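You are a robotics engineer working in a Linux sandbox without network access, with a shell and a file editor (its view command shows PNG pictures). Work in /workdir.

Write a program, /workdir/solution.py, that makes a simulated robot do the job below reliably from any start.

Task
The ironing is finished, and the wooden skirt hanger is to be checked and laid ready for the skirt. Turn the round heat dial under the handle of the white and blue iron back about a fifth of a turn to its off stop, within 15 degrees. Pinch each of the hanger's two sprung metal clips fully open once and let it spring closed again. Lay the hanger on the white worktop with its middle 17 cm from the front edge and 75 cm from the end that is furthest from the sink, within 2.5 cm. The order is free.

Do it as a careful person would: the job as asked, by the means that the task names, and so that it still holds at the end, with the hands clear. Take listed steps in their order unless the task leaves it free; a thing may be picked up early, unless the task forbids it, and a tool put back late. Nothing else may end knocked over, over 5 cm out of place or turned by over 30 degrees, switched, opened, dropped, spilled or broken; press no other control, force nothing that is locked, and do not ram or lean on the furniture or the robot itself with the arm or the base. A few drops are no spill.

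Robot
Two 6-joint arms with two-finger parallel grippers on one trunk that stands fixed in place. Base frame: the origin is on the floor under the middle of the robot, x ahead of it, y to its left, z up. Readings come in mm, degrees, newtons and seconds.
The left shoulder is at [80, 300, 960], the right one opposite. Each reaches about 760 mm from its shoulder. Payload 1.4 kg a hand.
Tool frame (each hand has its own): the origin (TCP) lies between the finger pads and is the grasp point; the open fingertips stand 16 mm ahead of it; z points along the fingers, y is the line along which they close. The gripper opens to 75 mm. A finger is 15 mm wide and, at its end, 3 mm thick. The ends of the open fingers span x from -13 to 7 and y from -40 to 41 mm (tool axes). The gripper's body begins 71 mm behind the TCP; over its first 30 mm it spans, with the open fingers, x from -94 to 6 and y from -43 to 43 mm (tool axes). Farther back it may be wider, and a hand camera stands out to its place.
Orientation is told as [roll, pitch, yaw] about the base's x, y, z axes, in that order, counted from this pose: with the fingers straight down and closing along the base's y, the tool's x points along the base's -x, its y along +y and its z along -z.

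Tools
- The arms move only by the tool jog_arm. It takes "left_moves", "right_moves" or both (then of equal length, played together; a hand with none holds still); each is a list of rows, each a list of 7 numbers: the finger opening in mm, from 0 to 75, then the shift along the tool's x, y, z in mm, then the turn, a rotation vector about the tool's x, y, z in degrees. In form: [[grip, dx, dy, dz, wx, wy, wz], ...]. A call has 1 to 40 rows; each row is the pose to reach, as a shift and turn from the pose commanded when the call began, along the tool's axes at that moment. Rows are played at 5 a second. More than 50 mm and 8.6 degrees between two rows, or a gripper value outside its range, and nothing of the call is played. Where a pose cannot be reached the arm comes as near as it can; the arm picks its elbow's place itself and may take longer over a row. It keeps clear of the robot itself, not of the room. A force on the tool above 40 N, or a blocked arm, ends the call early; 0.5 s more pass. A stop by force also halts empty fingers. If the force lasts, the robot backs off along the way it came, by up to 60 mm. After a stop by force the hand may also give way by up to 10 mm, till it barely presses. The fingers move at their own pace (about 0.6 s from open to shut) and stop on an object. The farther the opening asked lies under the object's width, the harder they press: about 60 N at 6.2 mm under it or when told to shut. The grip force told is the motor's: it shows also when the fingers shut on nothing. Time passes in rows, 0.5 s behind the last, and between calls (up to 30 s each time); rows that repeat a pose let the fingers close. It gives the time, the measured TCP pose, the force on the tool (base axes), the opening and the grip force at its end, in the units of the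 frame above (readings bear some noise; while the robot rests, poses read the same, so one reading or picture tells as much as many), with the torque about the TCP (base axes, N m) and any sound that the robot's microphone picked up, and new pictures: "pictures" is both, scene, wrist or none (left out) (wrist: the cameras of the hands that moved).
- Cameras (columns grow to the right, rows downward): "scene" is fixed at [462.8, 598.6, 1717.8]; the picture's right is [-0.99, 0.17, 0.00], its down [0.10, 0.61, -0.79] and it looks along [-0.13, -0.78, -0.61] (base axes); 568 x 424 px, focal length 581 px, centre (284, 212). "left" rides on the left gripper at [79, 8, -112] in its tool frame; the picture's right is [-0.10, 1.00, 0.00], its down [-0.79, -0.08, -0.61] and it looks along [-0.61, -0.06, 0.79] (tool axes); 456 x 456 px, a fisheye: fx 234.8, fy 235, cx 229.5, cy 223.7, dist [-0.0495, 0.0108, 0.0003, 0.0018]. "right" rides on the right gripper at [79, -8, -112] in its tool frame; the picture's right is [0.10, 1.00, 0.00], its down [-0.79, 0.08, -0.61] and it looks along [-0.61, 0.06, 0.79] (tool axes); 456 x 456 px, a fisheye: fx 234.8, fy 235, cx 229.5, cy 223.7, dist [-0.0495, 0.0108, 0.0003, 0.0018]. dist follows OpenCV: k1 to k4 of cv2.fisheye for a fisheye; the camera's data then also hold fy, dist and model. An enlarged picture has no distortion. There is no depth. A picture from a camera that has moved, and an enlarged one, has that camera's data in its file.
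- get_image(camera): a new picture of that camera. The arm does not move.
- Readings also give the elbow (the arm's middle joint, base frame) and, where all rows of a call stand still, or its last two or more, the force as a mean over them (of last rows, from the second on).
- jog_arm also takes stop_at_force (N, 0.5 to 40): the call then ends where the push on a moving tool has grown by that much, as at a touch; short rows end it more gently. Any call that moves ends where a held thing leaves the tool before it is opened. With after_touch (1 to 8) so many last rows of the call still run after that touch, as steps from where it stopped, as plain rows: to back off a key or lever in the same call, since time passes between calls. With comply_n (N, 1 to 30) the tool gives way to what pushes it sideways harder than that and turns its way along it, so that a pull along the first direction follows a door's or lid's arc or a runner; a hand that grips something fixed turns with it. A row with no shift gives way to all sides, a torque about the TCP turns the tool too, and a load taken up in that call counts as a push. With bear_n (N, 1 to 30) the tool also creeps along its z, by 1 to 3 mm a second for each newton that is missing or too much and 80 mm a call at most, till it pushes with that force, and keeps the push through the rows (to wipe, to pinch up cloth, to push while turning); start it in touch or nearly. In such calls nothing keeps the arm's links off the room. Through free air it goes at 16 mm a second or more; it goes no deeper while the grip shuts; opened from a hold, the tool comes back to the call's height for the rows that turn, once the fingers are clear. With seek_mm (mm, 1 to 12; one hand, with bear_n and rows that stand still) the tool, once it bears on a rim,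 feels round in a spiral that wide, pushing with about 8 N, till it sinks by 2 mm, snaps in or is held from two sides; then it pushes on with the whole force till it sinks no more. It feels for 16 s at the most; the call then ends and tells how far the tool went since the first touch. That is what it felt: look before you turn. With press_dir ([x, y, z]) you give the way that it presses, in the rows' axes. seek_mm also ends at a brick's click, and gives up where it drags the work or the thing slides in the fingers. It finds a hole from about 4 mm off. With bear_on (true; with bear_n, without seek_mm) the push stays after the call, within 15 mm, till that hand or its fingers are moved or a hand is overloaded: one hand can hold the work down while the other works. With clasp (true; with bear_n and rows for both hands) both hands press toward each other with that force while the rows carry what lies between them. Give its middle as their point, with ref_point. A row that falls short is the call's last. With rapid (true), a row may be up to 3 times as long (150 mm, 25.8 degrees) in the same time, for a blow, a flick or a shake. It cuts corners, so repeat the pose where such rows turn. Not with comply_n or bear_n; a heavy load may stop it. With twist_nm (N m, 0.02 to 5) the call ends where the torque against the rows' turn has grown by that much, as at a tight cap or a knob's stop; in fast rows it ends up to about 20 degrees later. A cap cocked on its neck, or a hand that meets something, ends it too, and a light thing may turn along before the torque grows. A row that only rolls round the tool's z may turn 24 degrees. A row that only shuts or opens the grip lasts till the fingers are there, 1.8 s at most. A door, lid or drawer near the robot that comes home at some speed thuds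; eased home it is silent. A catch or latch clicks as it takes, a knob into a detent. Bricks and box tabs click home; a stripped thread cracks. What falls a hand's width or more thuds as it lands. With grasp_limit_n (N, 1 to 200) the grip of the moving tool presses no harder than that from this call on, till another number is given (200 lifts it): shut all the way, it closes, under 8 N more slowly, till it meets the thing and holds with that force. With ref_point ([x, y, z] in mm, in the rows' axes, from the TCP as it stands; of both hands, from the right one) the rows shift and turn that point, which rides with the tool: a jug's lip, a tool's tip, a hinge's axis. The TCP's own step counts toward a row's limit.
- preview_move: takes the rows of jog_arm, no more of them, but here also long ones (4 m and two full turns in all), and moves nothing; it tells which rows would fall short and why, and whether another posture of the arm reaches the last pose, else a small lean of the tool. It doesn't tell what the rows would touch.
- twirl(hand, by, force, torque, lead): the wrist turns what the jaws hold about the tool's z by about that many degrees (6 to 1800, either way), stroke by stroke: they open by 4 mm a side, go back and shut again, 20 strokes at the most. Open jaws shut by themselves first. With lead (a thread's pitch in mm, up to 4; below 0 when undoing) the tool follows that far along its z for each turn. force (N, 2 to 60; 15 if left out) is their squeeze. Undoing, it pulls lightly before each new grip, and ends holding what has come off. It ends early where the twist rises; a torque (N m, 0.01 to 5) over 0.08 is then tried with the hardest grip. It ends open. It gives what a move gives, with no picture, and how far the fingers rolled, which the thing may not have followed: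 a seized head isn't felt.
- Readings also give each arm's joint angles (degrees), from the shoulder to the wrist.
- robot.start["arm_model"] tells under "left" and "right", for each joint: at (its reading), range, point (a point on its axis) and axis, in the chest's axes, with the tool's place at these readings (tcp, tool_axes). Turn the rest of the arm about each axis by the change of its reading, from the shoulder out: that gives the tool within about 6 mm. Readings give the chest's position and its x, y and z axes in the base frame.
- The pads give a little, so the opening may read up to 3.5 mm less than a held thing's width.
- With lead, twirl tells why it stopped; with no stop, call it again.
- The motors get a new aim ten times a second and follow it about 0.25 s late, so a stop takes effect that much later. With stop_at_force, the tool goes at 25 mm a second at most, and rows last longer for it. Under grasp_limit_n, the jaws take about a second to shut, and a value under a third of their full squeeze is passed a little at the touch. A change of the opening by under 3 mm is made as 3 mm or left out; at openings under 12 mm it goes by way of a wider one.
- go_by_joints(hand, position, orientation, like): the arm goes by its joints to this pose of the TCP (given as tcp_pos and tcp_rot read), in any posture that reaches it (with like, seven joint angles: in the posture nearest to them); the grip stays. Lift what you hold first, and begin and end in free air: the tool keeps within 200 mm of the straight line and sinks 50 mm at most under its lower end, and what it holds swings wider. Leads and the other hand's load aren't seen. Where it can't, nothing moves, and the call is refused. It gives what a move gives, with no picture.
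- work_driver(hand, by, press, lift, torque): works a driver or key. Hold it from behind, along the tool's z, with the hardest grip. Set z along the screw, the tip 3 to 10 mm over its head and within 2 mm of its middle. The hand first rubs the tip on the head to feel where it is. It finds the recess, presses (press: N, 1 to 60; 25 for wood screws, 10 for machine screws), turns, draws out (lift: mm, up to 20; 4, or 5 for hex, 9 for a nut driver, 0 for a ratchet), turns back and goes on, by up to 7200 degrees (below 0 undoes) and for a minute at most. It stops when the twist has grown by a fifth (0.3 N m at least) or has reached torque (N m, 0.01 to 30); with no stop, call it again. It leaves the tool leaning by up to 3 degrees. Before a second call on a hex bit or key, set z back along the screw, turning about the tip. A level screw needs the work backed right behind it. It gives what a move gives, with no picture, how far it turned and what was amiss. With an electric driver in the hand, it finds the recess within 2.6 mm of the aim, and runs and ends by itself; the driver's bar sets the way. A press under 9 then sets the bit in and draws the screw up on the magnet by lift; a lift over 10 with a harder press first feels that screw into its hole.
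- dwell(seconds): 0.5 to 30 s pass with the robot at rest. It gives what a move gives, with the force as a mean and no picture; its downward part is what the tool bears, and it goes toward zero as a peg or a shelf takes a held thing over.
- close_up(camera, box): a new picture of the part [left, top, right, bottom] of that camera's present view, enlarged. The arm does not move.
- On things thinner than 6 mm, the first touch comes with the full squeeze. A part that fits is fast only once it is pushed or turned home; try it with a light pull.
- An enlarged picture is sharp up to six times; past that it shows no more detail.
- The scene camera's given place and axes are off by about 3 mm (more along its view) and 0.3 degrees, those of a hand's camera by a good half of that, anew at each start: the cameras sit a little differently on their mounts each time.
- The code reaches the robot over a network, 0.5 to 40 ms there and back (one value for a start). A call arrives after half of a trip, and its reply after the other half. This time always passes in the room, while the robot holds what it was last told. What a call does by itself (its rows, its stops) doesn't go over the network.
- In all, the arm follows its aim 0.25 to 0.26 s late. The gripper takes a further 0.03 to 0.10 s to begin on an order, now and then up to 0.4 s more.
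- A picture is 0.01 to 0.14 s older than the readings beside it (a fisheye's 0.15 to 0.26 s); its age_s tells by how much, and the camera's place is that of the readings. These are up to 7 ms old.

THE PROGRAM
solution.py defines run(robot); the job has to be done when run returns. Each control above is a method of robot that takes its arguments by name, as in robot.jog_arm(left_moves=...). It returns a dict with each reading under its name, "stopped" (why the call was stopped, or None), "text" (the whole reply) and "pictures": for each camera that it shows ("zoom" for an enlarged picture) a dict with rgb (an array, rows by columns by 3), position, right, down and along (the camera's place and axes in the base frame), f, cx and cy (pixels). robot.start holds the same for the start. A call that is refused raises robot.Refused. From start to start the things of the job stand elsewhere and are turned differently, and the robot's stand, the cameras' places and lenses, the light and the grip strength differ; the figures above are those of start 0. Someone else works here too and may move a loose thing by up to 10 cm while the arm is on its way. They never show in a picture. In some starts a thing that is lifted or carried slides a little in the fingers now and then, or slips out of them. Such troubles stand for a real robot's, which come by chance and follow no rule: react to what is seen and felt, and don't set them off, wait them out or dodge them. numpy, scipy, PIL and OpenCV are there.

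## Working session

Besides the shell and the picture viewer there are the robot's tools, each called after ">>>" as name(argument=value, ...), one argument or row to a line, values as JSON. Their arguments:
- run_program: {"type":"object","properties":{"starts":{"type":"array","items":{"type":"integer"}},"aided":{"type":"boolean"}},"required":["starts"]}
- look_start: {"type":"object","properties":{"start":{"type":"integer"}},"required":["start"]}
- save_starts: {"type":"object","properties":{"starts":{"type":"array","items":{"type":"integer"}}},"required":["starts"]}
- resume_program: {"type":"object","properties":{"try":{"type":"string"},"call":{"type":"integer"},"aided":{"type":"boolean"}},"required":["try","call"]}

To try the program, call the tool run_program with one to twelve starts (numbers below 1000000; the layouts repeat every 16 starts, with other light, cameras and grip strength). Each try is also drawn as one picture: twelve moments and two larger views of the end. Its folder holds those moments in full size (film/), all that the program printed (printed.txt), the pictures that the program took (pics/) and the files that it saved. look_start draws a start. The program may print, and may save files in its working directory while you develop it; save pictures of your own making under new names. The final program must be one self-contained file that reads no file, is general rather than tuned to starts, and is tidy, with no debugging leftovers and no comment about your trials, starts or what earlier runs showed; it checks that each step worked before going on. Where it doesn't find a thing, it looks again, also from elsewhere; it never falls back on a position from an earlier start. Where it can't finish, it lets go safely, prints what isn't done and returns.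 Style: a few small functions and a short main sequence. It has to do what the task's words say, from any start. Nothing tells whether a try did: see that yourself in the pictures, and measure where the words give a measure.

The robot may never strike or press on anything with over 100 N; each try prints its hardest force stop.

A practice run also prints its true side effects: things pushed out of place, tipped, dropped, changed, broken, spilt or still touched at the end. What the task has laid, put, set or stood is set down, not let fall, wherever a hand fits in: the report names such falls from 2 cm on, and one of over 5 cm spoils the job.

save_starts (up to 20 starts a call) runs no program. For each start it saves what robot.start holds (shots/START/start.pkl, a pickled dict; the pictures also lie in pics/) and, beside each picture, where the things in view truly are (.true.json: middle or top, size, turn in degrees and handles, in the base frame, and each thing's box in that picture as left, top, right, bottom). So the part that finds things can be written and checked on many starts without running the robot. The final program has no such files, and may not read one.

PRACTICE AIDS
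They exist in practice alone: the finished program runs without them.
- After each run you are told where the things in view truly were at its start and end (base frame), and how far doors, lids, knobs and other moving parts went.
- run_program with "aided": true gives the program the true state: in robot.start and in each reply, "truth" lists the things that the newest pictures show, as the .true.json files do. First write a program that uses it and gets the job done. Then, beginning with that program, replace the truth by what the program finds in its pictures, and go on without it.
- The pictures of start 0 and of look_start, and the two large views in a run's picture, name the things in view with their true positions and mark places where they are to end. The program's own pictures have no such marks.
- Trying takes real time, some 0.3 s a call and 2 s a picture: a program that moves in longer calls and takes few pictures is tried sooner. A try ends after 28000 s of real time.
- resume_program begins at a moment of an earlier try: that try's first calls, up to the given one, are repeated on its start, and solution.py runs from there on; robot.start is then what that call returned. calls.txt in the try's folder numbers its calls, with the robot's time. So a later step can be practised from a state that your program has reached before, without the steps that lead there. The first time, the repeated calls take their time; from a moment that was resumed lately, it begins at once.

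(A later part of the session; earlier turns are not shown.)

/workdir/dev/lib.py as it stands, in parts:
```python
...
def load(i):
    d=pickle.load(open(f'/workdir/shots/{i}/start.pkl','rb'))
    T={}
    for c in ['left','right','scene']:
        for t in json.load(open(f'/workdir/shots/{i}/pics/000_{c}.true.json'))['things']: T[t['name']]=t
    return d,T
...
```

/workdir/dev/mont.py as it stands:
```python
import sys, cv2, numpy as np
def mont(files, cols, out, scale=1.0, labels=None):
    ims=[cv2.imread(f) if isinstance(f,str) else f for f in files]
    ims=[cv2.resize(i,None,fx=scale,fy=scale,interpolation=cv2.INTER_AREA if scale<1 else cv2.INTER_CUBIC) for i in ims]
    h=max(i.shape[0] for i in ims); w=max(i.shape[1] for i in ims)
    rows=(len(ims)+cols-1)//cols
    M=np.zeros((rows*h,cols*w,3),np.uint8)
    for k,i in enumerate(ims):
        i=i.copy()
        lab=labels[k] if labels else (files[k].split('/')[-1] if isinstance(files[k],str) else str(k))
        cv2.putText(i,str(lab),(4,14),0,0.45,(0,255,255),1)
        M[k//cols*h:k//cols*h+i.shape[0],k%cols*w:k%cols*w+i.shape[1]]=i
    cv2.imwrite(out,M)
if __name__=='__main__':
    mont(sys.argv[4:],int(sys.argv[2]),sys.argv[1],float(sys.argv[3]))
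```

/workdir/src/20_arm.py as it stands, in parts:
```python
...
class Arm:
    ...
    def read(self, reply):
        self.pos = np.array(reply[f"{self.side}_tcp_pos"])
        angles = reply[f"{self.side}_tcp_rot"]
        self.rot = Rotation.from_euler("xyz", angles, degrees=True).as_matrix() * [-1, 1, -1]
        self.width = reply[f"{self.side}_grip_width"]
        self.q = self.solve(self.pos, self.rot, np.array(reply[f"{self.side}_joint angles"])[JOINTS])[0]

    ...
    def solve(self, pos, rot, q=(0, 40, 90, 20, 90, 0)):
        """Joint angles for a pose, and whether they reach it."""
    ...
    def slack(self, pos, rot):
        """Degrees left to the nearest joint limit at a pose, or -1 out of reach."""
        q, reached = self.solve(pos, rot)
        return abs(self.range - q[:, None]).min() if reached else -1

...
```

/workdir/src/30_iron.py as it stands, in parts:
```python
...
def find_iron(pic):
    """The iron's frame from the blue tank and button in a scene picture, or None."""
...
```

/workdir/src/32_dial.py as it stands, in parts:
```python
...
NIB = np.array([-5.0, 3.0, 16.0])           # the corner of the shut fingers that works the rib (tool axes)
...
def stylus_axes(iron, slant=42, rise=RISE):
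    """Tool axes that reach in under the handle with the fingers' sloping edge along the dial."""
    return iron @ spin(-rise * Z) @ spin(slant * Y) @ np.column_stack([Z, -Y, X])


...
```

```bash
cd /workdir; cat src/00*.py src/05_dbg.py src/10_base.py src/20_arm.py
```

```text
import pickle as _pk, numpy as _np
_np.set_printoptions(precision=1,suppress=True,linewidth=170)
class DBG:
    verbose=False
    @staticmethod
    def reply(arm,o):
        DBG.last=o
        ex=[t for t in o['text'].split('\n') if not t.startswith(('time_s','left_','right_','chest','right joints','left joints'))]
        if ex: print('TEXT',ex)
    @staticmethod
    def settle(arm,pos,rot):
        if DBG.verbose: print('   err',arm.pos-pos,'%.1f'%_np.linalg.norm(arm.pos-pos),'dq',_np.array2string(arm.q-arm.goal(pos,rot,arm.q),precision=2),'bias',_np.array2string(arm.bias,precision=2))
    @staticmethod
    def save(name,obj): _pk.dump(obj,open(name+'.pkl','wb'))
def truth(o): return {t['name']:t for t in o['truth']}
def _dial(arm,dial,iron,angle,start=0):
    o=DBG.last; t=''
    if 'truth' in o and 'steam iron heat dial' in truth(o): T=truth(o)['steam iron heat dial']; t='true %s %s'%(T['now'],T['pivot'])
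    print('nib',(arm.pos+arm.rot@NIB-dial)@iron-start,'dial',dial.round(),'werr',turn_of(iron@iron_axes(-110).T).round(),'ang',angle and round(angle,1),'n',len(DBG.fit[0]),'res %.1f'%abs(DBG.fit[1][:6]).max(),t)
DBG.stroke=lambda arm,dial,iron: print('stroke end',(arm.pos+arm.rot@NIB-dial)@iron,'lag',(arm.pos-arm.pose(arm.aim)[0])@iron,'F',DBG.last['right_ft_force']@iron)
DBG.dial=_dial
def _th():
    t=DBG.last.get('truth') and truth(DBG.last).get('skirt hanger')
    return (t['centre'],t['yaw'],t['tilt']) if t else ''
def _bar(arm,bar,hanger):
    print(arm.side,'bar',DBG.scores[-1:],bar and (bar[0]-hanger[0])[:2],bar and turn_of(bar[1]@hanger[1].T)[2].round(1))
DBG.bar=_bar
def _at(arm,pos,name):
    print(arm.side,name,'err',arm.pos-pos,'lag',arm.pos-arm.pose(arm.aim)[0],'F',DBG.last[arm.side+'_ft_force'],'w',arm.width,'t',DBG.last['time_s'],_th())
DBG.at=_at
DBG.scores=[]
DBG.held=lambda d,s: print(' held',d,'%.1f'%_np.degrees(s))
def _pinch(arm,h,clip,deeper,k):
    t=''
    if 'truth' in DBG.last:
        T=truth(arm.robot.get_image(camera='right')); t=T.get('skirt hanger %s clip'%('right' if clip>0 else 'left'))
        t=t and (t['now'],(t['pivot']-h[0])@h[1]-[110*clip,-10,8])
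    print(' pinch',clip,deeper,'err',(arm.pos-pinch_pose(h,clip,-deeper)[0])@h[1],'lag',arm.pos-arm.pose(arm.aim)[0],'w',arm.width,t)
DBG.pinch=_pinch
DBG.say=print
DBG.worktop=lambda w: print('goal',w[0]+141*w[1]+750*w[2],'yaw %.2f'%_np.degrees(w[1][1]),_np.array(DBG.top))
from contextlib import suppress

import cv2
import numpy as np
from scipy.ndimage import gaussian_filter1d, map_coordinates
from scipy.optimize import least_squares
from scipy.spatial.transform import Rotation

X, Y, Z = np.eye(3)
TOP = 910.0                                 # height of the worktop


class Trouble(Exception):
    """A step did not work."""


# ---------------------------------------------------------------- geometry

def unit(v):
    return np.asarray(v, float) / np.linalg.norm(v)


def spin(vector):
    """Rotation matrix of a rotation vector in degrees."""
    return Rotation.from_rotvec(np.asarray(vector, float), degrees=True).as_matrix()


def turn_of(matrix):
    return Rotation.from_matrix(matrix).as_rotvec(degrees=True)


def project(pic, points):
    """Pixels at which a picture shows points of the base frame."""
    d = np.asarray(points, float) - pic["position"]
    x, y, z = d @ pic["right"], d @ pic["down"], d @ pic["along"]
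    if pic.get("model") == "fisheye":
        r = np.hypot(x, y) + 1e-9
        t = np.arctan2(r, z)
        scale = t * np.polyval([*pic["dist"][::-1], 1], t * t) / r
    else:
        scale = 1 / np.maximum(z, 1e-3)
    return np.stack([pic["cx"] + pic["f"] * x * scale, pic["cy"] + pic.get("fy", pic["f"]) * y * scale], -1)


def rays(pic, pixels):
    """Unit lines of sight through pixels."""
    xy = (np.asarray(pixels, float) - [pic["cx"], pic["cy"]]) / [pic["f"], pic.get("fy", pic["f"])]
    z = np.ones_like(xy[..., :1])
    if pic.get("model") == "fisheye":
        r = t = np.linalg.norm(xy, axis=-1, keepdims=True) + 1e-9
        for _ in range(8):
            t = r / np.polyval([*pic["dist"][::-1], 1], t * t)
        xy, z = xy * np.sin(t) / r, np.cos(t)
    d = xy[..., :1] * pic["right"] + xy[..., 1:] * pic["down"] + z * pic["along"]
    return d / np.linalg.norm(d, axis=-1, keepdims=True)


def on_plane(pic, pixels, point, normal=Z):
    """Where the lines of sight through pixels meet a plane."""
    d = rays(pic, pixels)
    return pic["position"] + d * ((point - pic["position"]) @ normal / (d @ normal))[..., None]


def sample(image, pixels):
    return map_coordinates(image, [pixels[..., 1], pixels[..., 0]], order=1, cval=0.0)


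def blobs(mask, least):
    """The pixels of each connected part of a mask, the largest part first."""
    _, labels, stats, _ = cv2.connectedComponentsWithStats(mask.astype(np.uint8))
    order = 1 + np.argsort(-stats[1:, 4])
    return [np.argwhere(labels == k)[:, ::-1].astype(float) for k in order if stats[k, 4] >= least]


def channels(pic, blur=0.7):
    return cv2.GaussianBlur(pic["rgb"].astype(np.float32), (0, 0), blur).transpose(2, 0, 1)


def enlarge(robot, camera, pic, points):
    """A new, enlarged picture of the given points."""
    height, width = pic["rgb"].shape[:2]
    size = np.array([width, height])
    pixels = project(pic, points)
    half = size * np.clip((np.ptp(pixels, axis=0) / size).max(), 1 / 6, 0.9) / 2
    middle = np.clip((pixels.min(0) + pixels.max(0)) / 2, half, size - half)
    box = [int(v) for v in (*(middle - half), *(middle + half))]
    return robot.close_up(camera=camera, box=box)["pictures"]["zoom"]


def picture(robot, camera):
    return robot.get_image(camera=camera)["pictures"][camera]


# -------------------------------------------------------------------- arms

JOINTS = [0, 1, 3, 4, 5, 6]                 # the third reading is a joint that these arms lack
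STICTION = np.array([0.16, 0.58, 0.28, 0.25, 0.23, 0.15])     # degrees by which a moving joint trails
FOLDED = np.array([0, 4, 90, 85, 90, 0.0])  # joint angles that hold a hand above and before the worktop's edge
ASIDE = {"left": np.array([-50, 4, 90, 85, 90, 0.0]), "right": np.array([-15, 2, 30, 85, 90, 0.0])}


class Arm:
    """One arm: its kinematics, and moves that allow for the friction in its joints."""

    def __init__(self, robot, side):
        model, chest = robot.start["arm_model"][side], np.array(robot.start["chest position"])
        self.robot, self.side, self.grip = robot, side, 75.0
        self.zero, self.range, self.axes = (np.array(model[k])[JOINTS] for k in ("at", "range", "axis"))
        self.points = np.array(model["point"])[JOINTS] + chest
        self.home = np.array(model["tcp"]) + chest, spin(turn_of(np.array(model["tool_axes"]).T))
        self.read(robot.start)
        self.aim, self.bias, self.heard_thud = self.q.copy(), np.zeros(6), False

    def read(self, reply):
        self.pos = np.array(reply[f"{self.side}_tcp_pos"])
        angles = reply[f"{self.side}_tcp_rot"]
        self.rot = Rotation.from_euler("xyz", angles, degrees=True).as_matrix() * [-1, 1, -1]
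        self.width = reply[f"{self.side}_grip_width"]
        self.q = self.solve(self.pos, self.rot, np.array(reply[f"{self.side}_joint angles"])[JOINTS])[0]

    def pose(self, q):
        """Position and axes of the tool at these joint angles, and the Jacobian there."""
        rot, shift, points, axes = np.eye(3), np.zeros(3), [], []
        for point, axis, step in zip(self.points, self.axes, spin(self.axes * (q - self.zero)[:, None])):
            points.append(rot @ point + shift)
            axes.append(rot @ axis)
            shift, rot = shift + rot @ (point - step @ point), rot @ step
        pos = rot @ self.home[0] + shift
        return pos, rot @ self.home[1], np.vstack([np.radians(np.cross(axes, pos - points).T), np.transpose(axes)])

    def solve(self, pos, rot, q=(0, 40, 90, 20, 90, 0)):
        """Joint angles for a pose, and whether they reach it."""
        q = np.array(q, float)
        for _ in range(40):
            here, axes, jacobian = self.pose(q)
            error = np.r_[pos - here, turn_of(rot @ axes.T)]
            if np.linalg.norm(error) < 0.01:
                break
            step = np.linalg.solve(jacobian.T @ jacobian + 1e-3 * np.eye(6), jacobian.T @ error)
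            q = np.clip(q + step / max(1, abs(step).max() / 20), *self.range.T)
        return q, np.linalg.norm(error) < 0.5

    def slack(self, pos, rot):
        """Degrees left to the nearest joint limit at a pose, or -1 out of reach."""
        q, reached = self.solve(pos, rot)
        return abs(self.range - q[:, None]).min() if reached else -1

    def send(self, aims):
        """Play joint aims as rows."""
        for first in range(0, len(aims), 40):
            part = aims[first:first + 40]
            pos, rot, _ = self.pose(self.aim)
            rows = [[self.grip, *(rot.T @ (p - pos)).tolist(), *turn_of(rot.T @ r).tolist()]
                    for p, r, _ in map(self.pose, part)]
            reply = self.robot.jog_arm(**{f"{self.side}_moves": rows})
            self.read(reply)
            self.aim, self.heard_thud = part[-1], "thud" in reply["text"]
            DBG.reply(self, reply)
            if reply["stopped"]:
                self.aim, self.bias = self.q.copy(), np.zeros(6)
                raise Trouble(f"the {self.side} arm {reply['stopped']}")

    def follow(self, path, touching=False):
        """Go through joint angles, leading each joint by what it trails. In free air, learn from the miss."""
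        lead, last, aims = np.clip(self.aim - self.q - self.bias, -STICTION, STICTION), self.q, []
        for q in path:
            moving = abs(q - last) > 0.04
            lead = np.where(moving, np.sign(q - last) * STICTION, lead)
            last = np.where(moving, q, last)
            aims.append(np.clip(last + lead + self.bias, *(self.range + [0.3, -0.3]).T))
        relax = np.linspace(self.aim, aims[0], 2 + int(self.gap(self.aim, aims[0]) / 20))[1:-1]
        self.send([*relax, *aims, aims[-1]])
        if not touching:
            if self.gap(self.q, last) > 30:
                raise Trouble(f"the {self.side} arm was held up")
            self.bias = np.clip(self.bias + 0.3 * (last - self.q), -2, 2)

    def gap(self, a, b):
        """How far apart the tool is at two sets of joint angles, a degree of turn counting as 5 mm."""
        (p, r, _), (q, s, _) = self.pose(a), self.pose(b)
        return max(np.linalg.norm(p - q), 5 * np.linalg.norm(turn_of(r @ s.T)))

    def goal(self, pos, rot, near=None):
        q, reached = self.solve(pos, rot) if near is None else self.solve(pos, rot, near)
        if not reached:
            raise Trouble(f"a pose is out of the {self.side} arm's reach")
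        return q

    def swing(self, q):
        """Go to joint angles by turning all joints evenly."""
        path = np.linspace(self.q, q, 21)
        self.follow(self.q + (q - self.q) * eased(20 * max(map(self.gap, path, path[1:])) / 25)[:, None])

    def travel(self, q):
        """Go to joint angles the safe way: fold up, turn the shoulder, reach out."""
        for via in (np.r_[self.q[0], FOLDED[1:]], np.r_[q[0], FOLDED[1:]], q):
            if abs(via - self.q).max() > 3 and abs(q - self.q).max() > 3:
                self.swing(via)

    def slide(self, places, rot=None, step=15, touching=False):
        """Go through one or more places along straight lines, by about `step` mm a row."""
        turn = np.zeros(3) if rot is None else turn_of(rot @ self.rot.T)
        path, start = [self.q], self.pos
        for end in np.atleast_2d(places):
            for t in eased(max(np.linalg.norm(end - start) / step, np.linalg.norm(turn) / min(4, step))):
                path.append(self.goal(start + t * (end - start), spin((t - 1) * turn) @ (self.rot if rot is None else rot), path[-1]))
            start, turn = end, np.zeros(3)
        self.follow(path[1:], touching)

    def fingers(self, opening):
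        """Open or shut the fingers with the arm at rest; gives their measured opening."""
        self.grip = float(opening)
        self.send([self.aim] * 4)
        return self.width

    def holding(self):
        return self.grip == 0 and 11 < self.width < 20


def eased(rows):
    """Fractions of a move, row by row, that begin and end slowly."""
    rows = int(np.ceil(rows))
    steps = np.r_[0.5, np.ones(max(rows - 1, 0)), 0.6, 0.3]
    return np.cumsum(steps) / steps.sum()

cat: 'src/00*.py': No such file or directory
```

```bash
cd /workdir; cat src/30_iron.py src/32_dial.py
```

```text
# ---------------------------------------------------------------- the iron
# Its frame: the origin is the middle of the dial's face; seen from the handle, x points to
# the right, y up to the iron's tip and z out of the dial. It stands on its heel.

IRON_LEAN = 9.0                             # degrees by which the dial faces downward
DIAL_HEIGHT = 108.3
TANK_SEEN = np.array([-18.9, 16.3, -20.6])   # middle of the blue tank as it shows from the side
BUTTON = np.array([0.0, 55.5, 71.0])        # middle of the blue steam button on the handle


def blueness(pic):
    r, g, b = channels(pic)
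    return (np.minimum(g, b) - r) / (np.maximum(g, b) + 15) * (b > 0.8 * g)


def iron_axes(yaw):
    return spin(yaw * Z) @ np.column_stack([X, Z, -Y]) @ spin(IRON_LEAN * X)


def find_iron(pic):
    """The iron's frame from the blue tank and button in a scene picture, or None."""
    parts = blobs(blueness(pic) > 0.13, 8)
    if len(parts) < 2:
        return None
    offsets = [iron_axes(0) @ point for point in (TANK_SEEN, BUTTON)]
    tank, button = (on_plane(pic, part.mean(0), (TOP + DIAL_HEIGHT + offset[2]) * Z)
                    for part, offset in zip(parts, offsets))
    seen, known = button - tank, offsets[1] - offsets[0]
    if abs(np.linalg.norm(seen) - np.linalg.norm(known)) > 20:
        return None
    yaw = np.degrees(np.arctan2(seen[1], seen[0]) - np.arctan2(known[1], known[0]))
    return tank - spin(yaw * Z) @ offsets[0], iron_axes(yaw)


MARKS = np.array([[-0.5, 53.6, 67.8], [-27.1, 113.3, -39.8], [-34.3, -70.4, -19.5]])   # button; tank's near corners
DISC, DISC_THICK, RIB_HIGH = 23.9, 2.5, 7.1  # radius and thickness of the dial; height of its rib
RISE = 17.0                                 # degrees by which the fingers come from above
NIB = np.array([-5.0, 3.0, 16.0])           # the corner of the shut fingers that works the rib (tool axes)


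def landmarks(pic, dial, iron):
    """Pixels of the steam button and the tank's two near corners in a hand picture."""
    parts = blobs(blueness(pic) > 0.13, 100)
    if len(parts) < 2:
        return None
    flat = [(on_plane(pic, part, dial - 15 * iron[:, 2], iron[:, 2]) - dial) @ iron for part in parts[:4]]
    button = int(np.argmax([f.mean(0) @ [1, 1, 0] for f in flat]))
    tank, flat = (np.vstack([v for k, v in enumerate(values[:4]) if k != button]) for values in (parts, flat))
    reach = flat @ np.transpose([unit([-0.5, 1, 0]), unit([-1, -1, 0])])
    weights = np.exp(reach - reach.max(0))
    return np.vstack([parts[button].mean(0), (weights / weights.sum(0)).T @ tank])


def rim_pixels(pic, dial, iron):
    """Pixels on the dial's outline against the blue tank, and the height of each over its face."""
    radial = spin(np.arange(0, 360, 4)[:, None] * Z) @ X @ iron.T
    height = np.where(radial @ (pic["position"] - dial) > 0, -DISC_THICK, 0)
    steps = DISC + np.linspace(-4, 4, 81)
    pixels = project(pic, dial + radial[:, None] * steps[:, None] + height[:, None, None] * iron[:, 2])
    blue = sample(blueness(pic), pixels)
    good = (blue[:, :8].max(1) < 0.05) & (blue[:, -8:].min(1) > 0.13)
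    edge = gaussian_filter1d(np.minimum(blue, 0.25), 2, order=1).argmax(1)
    return pixels[np.arange(len(edge)), edge][good], height[good]


def fit_iron(view, marks, dial, iron, zoom=None):
    """The iron's frame that best explains the landmarks and, if given, an enlarged dial; and the misfit."""
    pixels, height = rim_pixels(zoom, dial, iron) if zoom else (np.zeros((0, 2)), np.zeros(0))

    def misfit(v):
        origin, axes = dial + v[:3], spin(v[3:]) @ iron
        rim = (on_plane(zoom or view, pixels, origin + height[:, None] * axes[:, 2], axes[:, 2]) - origin) @ axes
        return np.r_[((project(view, origin + MARKS @ axes.T) - marks) / [[1], [1], [2]]).ravel(),
                     np.hypot(rim[:, 0], rim[:, 1]) - DISC, v[3:] / 5]
    fit = least_squares(misfit, np.zeros(6), loss="soft_l1")
    DBG.fit = pixels, fit.fun
    return dial + fit.x[:3], spin(fit.x[3:]) @ iron, abs(fit.fun[:6]).max()


def dial_angle(zoom, dial, iron):
    """Degrees that the dial stands from off, by its red mark; None if that is hidden."""
    r, g, b = channels(zoom)
    for part in blobs(r > 1.6 * np.maximum(g, b) + 10, 30):
        x, y, _ = (on_plane(zoom, part.mean(0), dial + RIB_HIGH * iron[:, 2], iron[:, 2]) - dial) @ iron
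        if 10 < np.hypot(x, y) < 20:
            return np.degrees(np.arctan2(y, -x))
    return None


def see_dial(robot, dial, iron):
    """The iron's frame and the dial's angle, from the right hand's camera."""
    view = picture(robot, "right")
    marks = landmarks(view, dial, iron)
    if marks is None:
        raise Trouble("the hand camera does not show the iron")
    dial, iron, _ = fit_iron(view, marks, dial, iron)
    zoom = enlarge(robot, "right", view, dial + 35 * np.vstack([iron.T[:2], -iron.T[:2]]))
    dial, iron, misfit = fit_iron(view, marks, dial, iron, zoom)
    if misfit > 4:
        raise Trouble("the hand camera does not show the iron clearly")
    return dial, iron, dial_angle(zoom, dial, iron)


def stylus_axes(iron, slant=42, rise=RISE):
    """Tool axes that reach in under the handle with the fingers' sloping edge along the dial."""
    return iron @ spin(-rise * Z) @ spin(slant * Y) @ np.column_stack([Z, -Y, X])


def move_nib(arm, dial, iron, places, **how):
    """Take the nib through places of the iron's frame. The wrist's readings lean, the arm's shifts do not."""
    upright = iron_axes(np.degrees(np.arctan2(iron[1, 0], iron[0, 0])))
    rot = stylus_axes(iron)
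    now = (arm.pos + rot @ NIB - dial) @ iron
    arm.slide(arm.pos + (np.array(places) - now) @ upright.T, rot, **how)


def stroke_dial(robot, arm, dial, iron, angle, depth, follow):
    """Set the nib over the rib's red end, `depth` mm off the dial's face, and press that end round.

    The arm is soft: it makes its force by aiming `follow` mm and more beyond the rib."""
    fingers, push = spin(-RISE * Z), spin(-min(38, 0.6 * angle) * Z) @ -Y
    corner = spin(-angle * Z) @ [-21, 4, depth]
    start = corner + fingers @ [4, 8, 0]
    for place in (start + [-17, 6, 3], start, start, start):
        move_nib(arm, dial, iron, place, step=6)
        dial, iron, _ = see_dial(robot, dial, iron)
        DBG.dial(arm, dial, iron, _, start)
        if np.all(abs((arm.pos + arm.rot @ NIB - dial) @ iron - start) < [2.5, 4, 1.3]):
            break
    way = start + np.cumsum([fingers @ [0, -14, 0], 30 * push, [0, -follow, 0]], axis=0)
    move_nib(arm, dial, iron, way, step=3, touching=True)
    DBG.stroke(arm, dial, iron)
    back = (arm.pos + arm.rot @ NIB - dial) @ iron
    move_nib(arm, dial, iron, [back + [0, 10, 0], [-35, 25, 11]], step=5, touching=True)
    return dial, iron


def dial_to_off(robot, arm, dial, iron):
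    """Turn the dial of the iron in this frame to off with the shut fingers."""
    arm.fingers(0)
    outside = arm.goal(dial + iron @ [-115, 45, 70], stylus_axes(iron, slant=36, rise=20))
    arm.travel(outside)
    dial, iron, angle = see_dial(robot, dial, iron)
    DBG.dial(arm, dial, iron, angle)
    for depth, follow in ((4.5, 15), (4, 25), (5, 30), (3.5, 35), (None, None)):
        move_nib(arm, dial, iron, [-55, 35, 12])
        dial, iron, angle = see_dial(robot, dial, iron)
        DBG.dial(arm, dial, iron, angle)
        if angle is None or angle < 5 or depth is None:
            break
        dial, iron = stroke_dial(robot, arm, dial, iron, angle, depth, follow)
    arm.swing(outside)
    arm.travel(FOLDED)
    if angle is None or angle > 10:
        raise Trouble("the dial was not seen at its off stop")
```

```bash
cd /workdir; cat src/40_hanger.py src/42_top.py
```

```text
# -------------------------------------------------------------- the hanger
# Its frame: the origin is the middle of the bar, y points to the hook and z out of the
# side that carries the clips' levers.

CLIP_AT, BAR_HEIGHT = 110.0, TOP + 6
MIDDLE = 7.0                                # from the bar's axis to the middle of the whole hanger
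# Places along the bar where bare wood begins or ends, their heights over its top face, and their weights.
WHOLE_BAR = np.array([[-170, -150, -121, -99, 99, 121, 150, 170],
                      [-1, -1, 4, 4, 4, 4, -1, -1], [1, -2, 4, -4, 4, -4, 2, -1]])
NEAR_END = np.array([[20, 99, 121, 150, 170], [0, 6, 6, 0, 0], [-1, 4, -4, 2, -1]])


def middle(hanger):
    return hanger[0] + MIDDLE * hanger[1][:, 1]


def plan_view(pic, centre, along, half, normal=Z, step=1.5):
    """A grid on a plane, how far its colour stands out as a wooden stripe, and its brightness."""
    a, b = (np.arange(-h, h, step) for h in half)
    grid = centre + a[:, None, None] * np.cross(normal, along) + b[None, :, None] * along
    pixels = project(pic, grid)
    r, g, b = channels(pic)
    wood = sample((r - b) * (g > 0.55 * r), pixels)
    return grid, cv2.morphologyEx(wood, cv2.MORPH_TOPHAT, np.ones((31, 31))), sample(r, pixels)


def match_bar(pic, point, along, pattern):
    """Slide a pattern of wood and clips along a stripe: the best score and the bar's middle there."""
    _, wood, light = plan_view(pic, point, along, (60, 400))
    wood, light, at = wood[37:44].mean(0), light[37:44].mean(0), np.arange(-400, 400, 1.5)
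    total = 1.5 * np.cumsum((np.clip(wood / np.percentile(wood[abs(at) < 40], 75), 0, 1) - 0.5) * (light > 45))
    eye, shifts = pic["position"] - point, np.arange(-160, 160, 0.5)
    seen = eye @ along + (shifts[:, None] + pattern[0] - eye @ along) / (1 - pattern[1] / eye[2])
    scores = np.interp(seen, at + 0.75, total) @ pattern[2]
    return scores.max(), point + shifts[scores.argmax()] * along


def find_bar(pic, near, along, half, pattern):
    """The frame of the bar that best fits a pattern, sought around a point and pointing about `along`; and its score."""
    grid, wood, _ = plan_view(pic, np.r_[near[:2], BAR_HEIGHT + 5], along, half)
    best = 0, None
    for part in blobs(wood > 22, 250)[:8]:
        points = grid[tuple(part.astype(int).T[::-1])]
        spread, ways = np.linalg.eigh(np.cov(points.T))
        if spread[2] > 18 ** 2 and spread[1] < 11 ** 2:
            way = ways[:, 2] * np.sign(ways[:, 2] @ along)
            score, centre = match_bar(pic, points.mean(0), way, pattern)
            DBG.scores.append(round(score))
            if score > best[0]:
                best = score, (centre - 5 * Z, np.column_stack([way, np.cross(Z, way), Z]))
    return best


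def find_hanger(pic):
    """The frame of the hanger lying on the worktop, from a scene picture; or None."""
    score, bar = find_bar(pic, 500 * X - 100 * Y, X, (480, 360), WHOLE_BAR)
    if score < 120:
        return None
    centre, axes = bar
    detail = [abs(np.diff(plan_view(pic, centre + 34 * side * axes[:, 1], axes[:, 0], (15, 25))[2])).mean()
              for side in (1, -1)]
    DBG.detail = detail
    return centre, axes @ spin(180 * Z * (detail[1] > detail[0]))


def refind_hanger(pic, hanger, end):
    """The hanger's frame from the picture of a hand that hovers over one end of it; or None."""
    centre, axes = hanger
    score, bar = find_bar(pic, centre + 55 * end * axes[:, 0], end * axes[:, 0], (75, 75), NEAR_END)
    return (bar[0], bar[1] * [end, end, 1]) if score > 40 else None


def refind_held(pic, hanger, clip):
    """The frame of the hanger in the other hand, from the end of its bar as seen from the hook's side."""
    centre, axes = hanger
    end = np.array([149, -6, 0]) * clip
    grid, wood, _ = plan_view(pic, centre + axes @ (end - 35 * clip * X), axes[:, 0], (60, 85), axes[:, 1], 1.0)
    parts = blobs(wood > 22, 400)
    if not parts:
        raise Trouble("the hand camera does not show the held bar")
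    x, y, z = ((grid[tuple(parts[0].astype(int).T[::-1])] - centre) @ axes).T
    tip = clip * np.percentile(clip * x, 99.5)
    near = abs(x - tip) < 75
    slope, height = np.polyfit(x[near] - tip, z[near], 1)
    sight = unit(centre + axes @ [tip, y[0], height] - pic["position"])
    seen = pic["position"] + sight * (sight @ (centre + axes @ end - pic["position"]))
    DBG.held((seen - centre) @ axes - end, slope)
    if abs(slope) > 0.3 or np.linalg.norm(seen - centre - axes @ end) > 50:
        raise Trouble("the bar has shifted in the fingers")
    axes = axes @ spin(-np.degrees(np.arctan(slope)) * Y)
    return seen - axes @ end, axes


# ------------------------------------------------------------- the worktop

FROM_EDGE, FROM_END = 154.0, 750.0
TOP_THICK = 40.0


def steps_across(image, pic, starts, way, offsets):
    """How sharply an image rises at each offset along `way`: the median over lines from several starts."""
    values = sample(image, project(pic, starts[:, None] + offsets[:, None] * way))
    return np.median(gaussian_filter1d(values, 3, order=1, mode="nearest"), 0)


def find_worktop(pic):
    """The corner of the worktop's front edge and far end, and its inward and sinkward directions; or None."""
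    r, g, _ = channels(pic, 0.5)
    offsets, ways = np.arange(240.0, 480), spin(np.arange(-4, 4.1, 0.25)[:, None] * Z)
    rises = np.array([steps_across(g, pic, TOP * Z + np.arange(-400, 150, 5)[:, None] * way[:, 1], way[:, 0], offsets)
                      for way in ways])
    k, at = np.unravel_index(rises.argmax(), rises.shape)
    inward, sinkward, _ = ways[k].T
    eye = pic["position"]
    # From in front of the worktop, the step is the lower edge of its front face.
    edge = offsets[at] + max(0, offsets[at] - eye @ inward) * TOP_THICK / (eye[2] - TOP)
    offsets = np.arange(-950.0, -400)
    starts = TOP * Z + (edge + np.arange(20, 120, 2))[:, None] * inward
    wall = -steps_across((r - g) / (r + 10), pic, starts, sinkward, offsets)
    DBG.top = rises.max(), np.sort(rises.max(0)[abs(np.arange(240) - at) > 12])[-1], wall.max() * 1000, np.sort(wall[abs(np.arange(550) - wall.argmax()) > 20])[-1] * 1000
    if rises.max() < 4 or wall.max() < 0.002:
        return None
    return edge * inward + offsets[wall.argmax()] * sinkward + TOP * Z, inward, sinkward
```

```bash
cd /workdir; cat src/45_carry.py src/50_job.py
```

```text
# --------------------------------------------------- handling the hanger

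GRIP_AT = 38.0                              # from the bar's middle to where it is gripped
HOLD_HEIGHT, HOLD_ROLL = 44.0, 50.0         # how the left hand offers the clips to the right one


def lying(point, yaw):
    """The frame of a hanger that lies with its middle at a point and its hook to the right."""
    axes = spin((180 + yaw) * Z)
    return np.r_[point[:2], BAR_HEIGHT] - MIDDLE * axes[:, 1], axes


def grip_pose(hanger, grip, rise=0.0):
    """The tool's pose on the bar with its tip level with the bar's underside, or some way above.

    A grip names the end of the bar (+1 or -1) that the hand leans to, and by how many degrees."""
    (centre, axes), (end, lean) = hanger, grip
    rot = np.diag([end, -end, -1]) @ spin(-lean * Y)
    return centre + axes @ [end * GRIP_AT, 0, -6 - (rot @ [7, 0, 16])[2]] + rise * Z, axes @ rot


def choose_grip(arm, hangers):
    """A grip with which the arm can hold the hanger in all these frames, or None."""
    def merit(grip):
        return min(8, *(arm.slack(*grip_pose(hanger, grip, rise)) for hanger in hangers for rise in (0, 70)))
    grip = max(((end, lean) for end in (1, -1) for lean in (20, 25, 15, 30, 10, 0)), key=merit)
    return grip if merit(grip) > 2 else None


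def touch_down(arm, hanger, grip):
    """Lower the hand to its place on the lying bar, till the worktop lightly stops it."""
    for rise in range(-10, -45, -7):
        pos, rot = grip_pose(hanger, grip, rise)
        arm.slide(pos, rot, step=4, touching=True)
        DBG.at(arm, grip_pose(hanger, grip)[0], 'down')
        if arm.pos[2] - pos[2] > 8:
            break


def take(robot, arm, hanger, grip):
    """Grip and lift the hanger, looking again on the way down; gives how far from `hanger` the hand found it."""
    arm.fingers(50)
    arm.travel(arm.goal(*grip_pose(hanger, grip, 70)))
    found = hanger
    for rise in (35, 15):
        found = refind_hanger(picture(robot, arm.side), found, grip[0])
        DBG.bar(arm, found, hanger)
        if found is None or np.linalg.norm(found[0] - hanger[0]) > 55:
            raise Trouble("the hanger is no longer where it was seen")
        arm.slide(*grip_pose(found, grip, rise))
    touch_down(arm, found, grip)
    arm.fingers(0)
    arm.slide(*grip_pose(found, grip, 30), step=6, touching=True)
    DBG.at(arm, grip_pose(found, grip, 30)[0], 'lift')
    if not arm.holding():
        raise Trouble("the fingers did not get the bar")
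    return np.clip(found[0] - hanger[0], -25, 25)


def lay(arm, hanger, grip):
    """Carry the hanger low over the worktop, set it down in a frame and let go."""
    arm.slide(*grip_pose(hanger, grip, 30))
    arm.slide(*grip_pose(hanger, grip, 14), step=6)
    touch_down(arm, hanger, grip)
    arm.fingers(45)
    arm.slide(*grip_pose(hanger, grip, 70), step=10, touching=True)


def pinch_pose(hanger, clip, back=0.0):
    """The tool's pose with one finger over a clip's lever and the other under the bar, or some way back.

    It slants away from the holding hand, and tilts so that the pad bears on the lever's very end."""
    centre, axes = hanger
    rot = axes @ spin(-10 * X) @ spin(-15 * Z) @ np.column_stack([X, Z, -Y])
    return centre + axes @ [clip * CLIP_AT + 6, 2, 4] - back * rot[:, 2], rot


def pinch(robot, arm, hanger, clip):
    """Pinch a clip of the held hanger open and let it spring shut."""
    deeper = 0
    for _ in range(3):
        for back in (90, 55, 40):
            arm.slide(*pinch_pose(hanger, clip, back))
            hanger = refind_held(picture(robot, arm.side), hanger, clip)
        arm.slide(*pinch_pose(hanger, clip, 36), step=6)
        arm.slide(*pinch_pose(hanger, clip, -deeper), step=6, touching=True)
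        DBG.pinch(arm, hanger, clip, deeper, 0)
        width = arm.fingers(0)
        DBG.pinch(arm, hanger, clip, deeper, 1)
        arm.fingers(46)
        snapped = arm.heard_thud
        arm.slide(*pinch_pose(hanger, clip, 90), touching=True)
        if snapped and 13 < width < 24:
            return
        deeper += 12 if width < 13 else -8
    raise Trouble("a clip was not pinched fully open")


# ----------------------------------------------------------------- the job

class Job:
    """The three steps. Each may be begun anew after trouble, and goes on from what it then sees."""

    def __init__(self, robot):
        self.robot, self.left, self.right = robot, Arm(robot, "left"), Arm(robot, "right")
        self.worktop, self.clips = None, [-1, 1]

    def views(self, from_hands):
        """Pictures of the worktop: from the scene camera with the arms ever farther aside, then from each hand."""
        self.left.travel(ASIDE["left"])
        yield picture(self.robot, "scene")
        self.right.travel(ASIDE["right"])
        yield picture(self.robot, "scene")
        for arm, y in ((self.right, -220), (self.left, 100))[:2 * from_hands]:
            arm.travel(arm.goal(np.array([380, y, TOP + 220]), np.diag([-1, 1, -1]) @ spin(-25 * Y)))
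            pic = picture(self.robot, arm.side)
            arm.travel(ASIDE[arm.side])
            yield pic

    def look_for(self, finder, name, from_hands=True):
        for pic in self.views(from_hands):
            found = finder(pic)
            if found is not None:
                return found
        raise Trouble(f"the {name} was not found")

    def on_worktop(self, from_edge, from_end):
        """The point of the worktop at these distances from its front edge and its far end."""
        if self.worktop is None:
            self.right.travel(ASIDE["right"])
            self.worktop = self.look_for(find_worktop, "worktop", from_hands=False)
            DBG.worktop(self.worktop)
        corner, inward, sinkward = self.worktop
        return corner + from_edge * inward + from_end * sinkward

    def goal(self):
        """The hanger's frame in its place, with the bar in line with the left arm."""
        point = self.on_worktop(FROM_EDGE, FROM_END)
        x, y, _ = point - self.left.points[0]
        return lying(point, np.degrees(np.arctan2(y, x)))

    def between_arms(self, yaw):
        """The hanger's frame where both arms reach it."""
        return lying([self.on_worktop(90, FROM_END)[0], -40], yaw)

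    def fetch(self, frames):
        """Get the hanger into the left hand, which is to bring it to these frames; the right one passes it over if need be."""
        hanger = self.look_for(find_hanger, "hanger")
        if choose_grip(self.left, [hanger, *frames]) is None:
            over = self.between_arms(-10)
            grip = choose_grip(self.right, [hanger, over])
            if grip is not None:
                take(self.robot, self.right, hanger, grip)
                lay(self.right, over, grip)
                self.right.travel(FOLDED)
                hanger = self.look_for(find_hanger, "hanger")
        grip = choose_grip(self.left, [hanger, *frames])
        DBG.say('fetch', hanger[0], hanger[1][:, 0], grip)
        if grip is None:
            raise Trouble("the hanger is out of reach")
        return grip, take(self.robot, self.left, hanger, grip)

    def turn_dial(self):
        dial_to_off(self.robot, self.right, *self.look_for(find_iron, "iron"))

    def pinch_clips(self):
        """The left hand holds the hanger with its hook side raised, the right one pinches."""
        if not self.clips:
            return
        goal, level = self.goal(), self.between_arms(-30)
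        held = level[0] + HOLD_HEIGHT * Z, level[1] @ spin(HOLD_ROLL * X)
        grip, offset = self.fetch([level, held, goal])
        self.left.slide(*grip_pose(level, grip, 30))
        self.left.slide(*grip_pose(held, grip))
        try:
            self.right.fingers(46)
            self.right.travel(self.right.goal(*pinch_pose(held, self.clips[0], 90)))
            while self.clips:
                pinch(self.robot, self.right, held, self.clips[0])
                self.clips.pop(0)
        finally:
            withdraw(self.right)
            self.left.slide(*grip_pose(level, grip, 30))
            lay(self.left, (goal[0] + offset, goal[1]), grip)

    def place_hanger(self):
        goal = self.goal()
        for tries_left in (2, 1, 0):
            miss = np.linalg.norm(middle(self.look_for(find_hanger, "hanger", from_hands=False)) - middle(goal))
            DBG.say('miss %.1f' % miss)
            if miss < (6 if tries_left else 10):
                return
            if tries_left:
                grip, offset = self.fetch([goal])
                lay(self.left, (goal[0] + offset, goal[1]), grip)
        raise Trouble(f"the hanger lies {miss:.0f} mm off its place")


def withdraw(arm):
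    """Set down and let go of what the hand holds, draw it back along its fingers and fold the arm."""
    with suppress(Trouble):
        if arm.holding():
            arm.slide(np.r_[arm.pos[:2], TOP + 10], step=4, touching=True)
    with suppress(Trouble):
        if arm.width > arm.grip + 3:
            arm.fingers(46)
        if arm.pos[2] < TOP + 190 and abs(arm.q - FOLDED)[1:].max() > 5:
            arm.slide(arm.pos - 50 * arm.rot[:, 2], touching=True)
    with suppress(Trouble):
        arm.travel(FOLDED)


def run(robot):
    job = Job(robot)
    steps = {"turn the iron's dial off": job.turn_dial,
             "pinch both clips": job.pinch_clips,
             "lay the hanger in its place": job.place_hanger}
    for name, step in steps.items():
        for _ in range(5):
            try:
                step()
                break
            except (Trouble, robot.Refused) as trouble:
                print(f"Trouble in the step '{name}': {trouble}")
                withdraw(job.right)
                withdraw(job.left)
        else:
            print(f"NOT DONE: {name}")
```

```bash
cd /workdir; cat dev/use.py dev/lib.py; cat dev/t17.py | head -80; cat dev/sph.py | head -60
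```

```text
import glob,sys,pickle
sys.path.insert(0,'/workdir/dev')
for f in sorted(glob.glob('/workdir/src/[0-8]*.py')): exec(compile(open(f).read(),f,'exec'))
from mont import mont
import lib
def draw(im,pic,P,c=(0,255,255),s=1,closed=False):
    cv2.polylines(im,[np.int32(((project(pic,P)+.5)*s-.5)*16)],closed,c,1,cv2.LINE_AA,4)
def dots(im,px,c=(0,0,255),s=1,r=1):
    for p in np.reshape(px,(-1,2)): cv2.circle(im,tuple(np.int32(((p+.5)*s-.5)*16).tolist()),r*16,c,-1,cv2.LINE_AA,4)
def bgr(pic,s=1): return cv2.resize(np.ascontiguousarray(pic['rgb'][:,:,::-1]),None,fx=s,fy=s,interpolation=cv2.INTER_CUBIC)
import json,pickle,cv2,numpy as np
def load(i):
    d=pickle.load(open(f'/workdir/shots/{i}/start.pkl','rb'))
    T={}
    for c in ['left','right','scene']:
        for t in json.load(open(f'/workdir/shots/{i}/pics/000_{c}.true.json'))['things']: T[t['name']]=t
    return d,T
def pic(path):
    p=json.load(open(path.replace('.png','.json')))
    p={k:(np.array(v) if isinstance(v,list) else v) for k,v in p.items()}
    p['rgb']=cv2.imread(path)[:,:,::-1].copy()
    return p
def proj(p,X):
    X=np.asarray(X,float); d=X-p['position']
    x,y,z=d@p['right'],d@p['down'],d@p['along']
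    if p.get('model')=='fisheye':
        r=np.hypot(x,y)+1e-9; t=np.arctan2(r,z); k=p['dist']
        td=t*(1+k[0]*t**2+k[1]*t**4+k[2]*t**6+k[3]*t**8)
        return np.stack([p['cx']+p['f']*td*x/r,p['cy']+p['fy']*td*y/r],-1)
    return np.stack([p['cx']+p['f']*x/z,p['cy']+p['f']*y/z],-1)
def rectify(p,o,u,v,w,h,s=1.0):
    a,b=np.meshgrid(np.arange(w)/s,np.arange(h)/s)
    X=np.array(o)+a[...,None]*np.array(u)+b[...,None]*np.array(v)
    m=proj(p,X).astype(np.float32)
    return cv2.remap(p['rgb'],m[...,0],m[...,1],cv2.INTER_LINEAR)
def truecam(i):
    d,T=load(i); p=dict(d['pictures']['scene'])
    r=[]
    for t in json.load(open(f'/workdir/shots/{i}/pics/000_scene.true.json'))['things']:
        if 'box' in t and t['name'] in ('steam iron heat dial','skirt hanger left clip','skirt hanger right clip'):
            b=np.array(t['box']); r.append((b[:2]+b[2:])/2-proj(p,t['centre']))
    r=np.mean(r,0); p['cx']+=r[0]; p['cy']+=r[1]
    return p,T
exec(open('/workdir/dev/use.py').read())
import sph,kin,types
def iron_spheres(D,F):
    S=[[0,y,54.5,16] for y in range(-70,71,10)]+[[0,55,62,14],[0,85,30,20],[0,100,0,22]]+[[x,y,-30,22] for x in (-30,0,30) for y in range(-80,110,20)]+[[x,-90,z,15] for x in (-40,0,40) for z in (-30,0,30,55)]
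    S=np.array(S,float); return np.c_[D+S[:,:3]@F.T,S[:,3]]
d,T=lib.load(1); rb=types.SimpleNamespace(start=d); L,R=Arm(rb,'left'),Arm(rb,'right'); A={h:kin.Arm(d,h) for h in ('left','right')}
def legs(a,b): 
    v=[a,np.r_[a[0],FOLDED[1:]],np.r_[b[0],FOLDED[1:]],b]; return np.vstack([np.linspace(p,q,15) for p,q in zip(v,v[1:])])
def cl(side,path,top,w=50,other=None):
    I=iron_spheres(top+[95,-421,108],iron_axes(-110)); o=[]
    for q in path:
        S=sph.spheres(A[side],q,w); r=sph.room(S,top); o.append([r['table'],r['basin'],r['basket'],sph.gap(S,I),sph.gap(S,other) if other is not None else 0])
    return np.min(o,0).astype(int)
if __name__=='__main__':
  print('low start',cl('right',np.linspace(R.q,FOLDED,20),np.array([480,-200,910.]),75))
  for tx in (480,530):
   for y,yaw in ((-60,-30),(-20,-30),(20,-30),(60,-30),(-20,-20),(20,-20)):
    st=lying(np.array([tx-148+100,y]),yaw); hold=st[0]+44*Z,st[1]@spin(45*X); top0=np.array([tx,0,910.]); top2=np.array([tx,-200,910.])
    goals=[lying(np.array([tx+3,gy]),np.degrees(np.arctan2(gy-300,tx-57))) for gy in (0,200)]
    g=choose_grip(L,[st,hold]+goals); gr=[choose_grip(R,[lying(np.array(p),0),st]) for p in ((tx-40,-106),(tx,-281),(tx,-106),(tx+60,-200))]
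    if not g: print(tx,y,yaw,'no grip'); continue
    ql=L.goal(*grip_pose(hold,g)); SL=sph.spheres(A['left'],ql,15)
    sl=[round(R.slack(*pinch_pose(hold,c,b))) for c in (-1,1) for b in (-20,70)]
    print(tx,y,yaw,g,gr,sl,end=' ')
    if min(sl)>0:
        qs=[R.goal(*pinch_pose(hold,c,b)) for c,b in ((-1,70),(-1,0),(1,70),(1,0))]
        print('in',cl('right',legs(ASIDE['right'],qs[0]),top0,46,SL),'far',cl('right',np.linspace(qs[0],qs[1],5),top0,46,SL),'near',cl('right',np.linspace(qs[2],qs[3],5),top0,46,SL),'out',cl('right',legs(qs[2],FOLDED),top0,46,SL),'L',cl('left',legs(ASIDE['left'],L.goal(*grip_pose(st,g,70))),top2)[:3])
    else: print()
import sys; sys.path.insert(0,'/workdir/dev')
from kin import *; from lib import *
def spheres(A,q,w):
    p,R,P,Ax=A.fk(q,True); S=[]
    for s in (1,-1):
        for x,z,t in [(1,12,2),(-8,-5,4),(0,-20,6),(-25,-22,6),(0,-45,10),(-45,-40,10),(-5,-62,12),(-45,-62,12),(-85,-62,12)]:
            S.append([*(p+R@[x,s*(w/2+t),z]),t+2])
        for x in (-5,-45,-85): S.append([*(p+R@[x,s*33,-78]),13])
    S+=[[*(p+R@[-44,0,z]),31] for z in (-100,-130,-160)]+[[*(p+R@[79,0,-120]),17],[*(p+R@[30,0,-115]),8]]
    S+=[[*P[4],42],[*P[3],42]]+[[*(P[3]+(P[2]-P[3])*t),36] for t in (.2,.4,.6,.8,1)]
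    return np.array(S)
def room(S,top):
    x,y,z,r=(S-[top[0],top[1],0,0]).T
    def box(lo,hi):
        d=np.maximum(np.maximum(np.array(lo)-np.c_[x,y,z],np.c_[x,y,z]-np.array(hi)),0); return (np.linalg.norm(d,axis=1)-r).min()
    return dict(table=box([-155,-550,0],[500,900,910]),basin=box([172,-228,0],[500,350,1116]),basket=box([50,355,0],[500,900,1150]),iron=box([10,-490,0],[170,-340,1180]))
def gap(S,T): return (np.linalg.norm(S[:,None,:3]-T[None,:,:3],axis=2)-S[:,None,3]-T[None,:,3]).min()
def margin(A,q): return np.minimum(q-A.rng[:,0],A.rng[:,1]-q).min()
```

```bash
cd /workdir; cat > dev/t20.py <<'E'
__name__='x'
exec(open('/workdir/dev/t17.py').read())
for i in range(16):
    d,T=lib.load(i); f=find_iron(d['pictures']['scene']); D=np.array(T['steam iron heat dial']['centre']); 
    top=D-[95,-421,108]
    if f is None: print(i,'none',top); continue
    dial,iron=f
    yaw=np.degrees(np.arctan2(iron[1,0],iron[0,0]))
    o=[]
    for sl,ri in ((36,20),(42,17),(30,20),(30,30),(36,30),(25,20)):
        q,ok=R.solve(dial+iron@[-115,45,70],stylus_axes(iron,sl,ri)); o.append((round(R.slack(dial+iron@[-115,45,70],stylus_axes(iron,sl,ri))),round(q[4])))
    rot=stylus_axes(iron)
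    o2=[]
    for pl in ([-55,35,12],[-10,25,4.5],[-25,-35,4.5]):
        p=dial+iron@pl-rot@NIB; q,ok=R.solve(p,rot); o2.append((round(R.slack(p,rot)),round(q[4])))
    print(i,top.round(),(dial-D).round(),round(yaw,1),o,o2)
print(R.range)
E
python3 dev/t20.py
```

```text
0 [ 480. -150.  910.] [  5. -10.   0.] -108.8 [(19, 159), (22, 156), (16, 162), (25, 153), (27, 151), (14, 164)] [(30, 148), (35, 143), (34, 144)]
1 [530. -50. 910.] [  9. -20.   0.] -110.5 [(11, 167), (11, 167), (-1, 168), (-1, 159), (-1, 159), (-1, 167)] [(18, 160), (23, 155), (22, 156)]
2 [480.   0. 910.] [-12.   8.   0.] -107.5 [(-1, 170), (5, 173), (-1, 167), (-1, 160), (11, 162), (-1, 164)] [(12, 166), (16, 162), (15, 163)]
3 [ 530. -100.  910.] [  8. -15.   0.] -111.2 [(13, 165), (15, 163), (-1, 166), (-1, 157), (21, 157), (-1, 166)] [(22, 156), (27, 151), (25, 153)]
4 [530. -50. 910.] [ -4. -13.   0.] -111.6 [(-1, 168), (9, 169), (-1, 168), (-1, 159), (-1, 160), (-1, 166)] [(16, 162), (21, 157), (20, 158)]
5 [ 530. -100.  910.] [ -3. -15.   0.] -109.6 [(14, 164), (16, 162), (-1, 166), (-1, 157), (22, 156), (-1, 166)] [(23, 155), (28, 150), (27, 151)]
6 [ 480. -150.  910.] [ -1. -10.   0.] -112.0 [(16, 162), (19, 159), (13, 165), (22, 156), (24, 154), (11, 165)] [(26, 152), (31, 147), (30, 148)]
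7 [ 480. -150.  910.] [ -5. -21.   0.] -112.4 [(17, 161), (19, 159), (14, 164), (23, 155), (25, 153), (13, 165)] [(27, 151), (32, 146), (31, 147)]
8 [ 480. -150.  910.] [ 1. -1.  0.] -111.9 [(15, 163), (18, 160), (13, 165), (22, 156), (23, 155), (4, 166)] [(25, 153), (31, 147), (29, 149)]
9 [ 480. -100.  910.] [ 3. -2.  0.] -112.2 [(11, 167), (12, 166), (0, 167), (9, 158), (20, 158), (-1, 166)] [(19, 159), (25, 153), (23, 155)]
10 [ 480. -100.  910.] [ 3. -8.  0.] -114.5 [(10, 168), (11, 167), (-1, 168), (-1, 159), (19, 159), (-1, 166)] [(18, 160), (23, 155), (22, 156)]
11 [ 480. -150.  910.] [-3.  9.  0.] -113.7 [(13, 165), (15, 163), (12, 166), (21, 157), (21, 157), (-1, 166)] [(22, 156), (27, 151), (26, 152)]
12 [ 480. -100.  910.] [ 7. -9.  0.] -112.8 [(11, 167), (12, 166), (-1, 167), (3, 158), (20, 158), (-1, 166)] [(20, 158), (25, 153), (23, 155)]
13 [ 480. -100.  910.] [  7. -15.   0.] -111.4 [(13, 165), (14, 164), (11, 167), (20, 158), (21, 157), (-1, 166)] [(22, 156), (27, 151), (26, 152)]
14 [ 480. -200.  910.] [ 1. -5.  0.] -108.1 [(25, 153), (28, 150), (20, 158), (29, 149), (32, 146), (18, 160)] [(36, 142), (41, 137), (39, 139)]
15 [480.   0. 910.] [-3.  4.  0.] -112.6 [(-1, 169), (-1, 174), (-1, 168), (-1, 160), (-1, 162), (-1, 164)] [(8, 170), (12, 166), (11, 167)]
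[[-148.  173.]
 [ -88.  118.]
 [   2.  175.]
 [ -88.   88.]
 [   2.  178.]
 [-118.  118.]]
```

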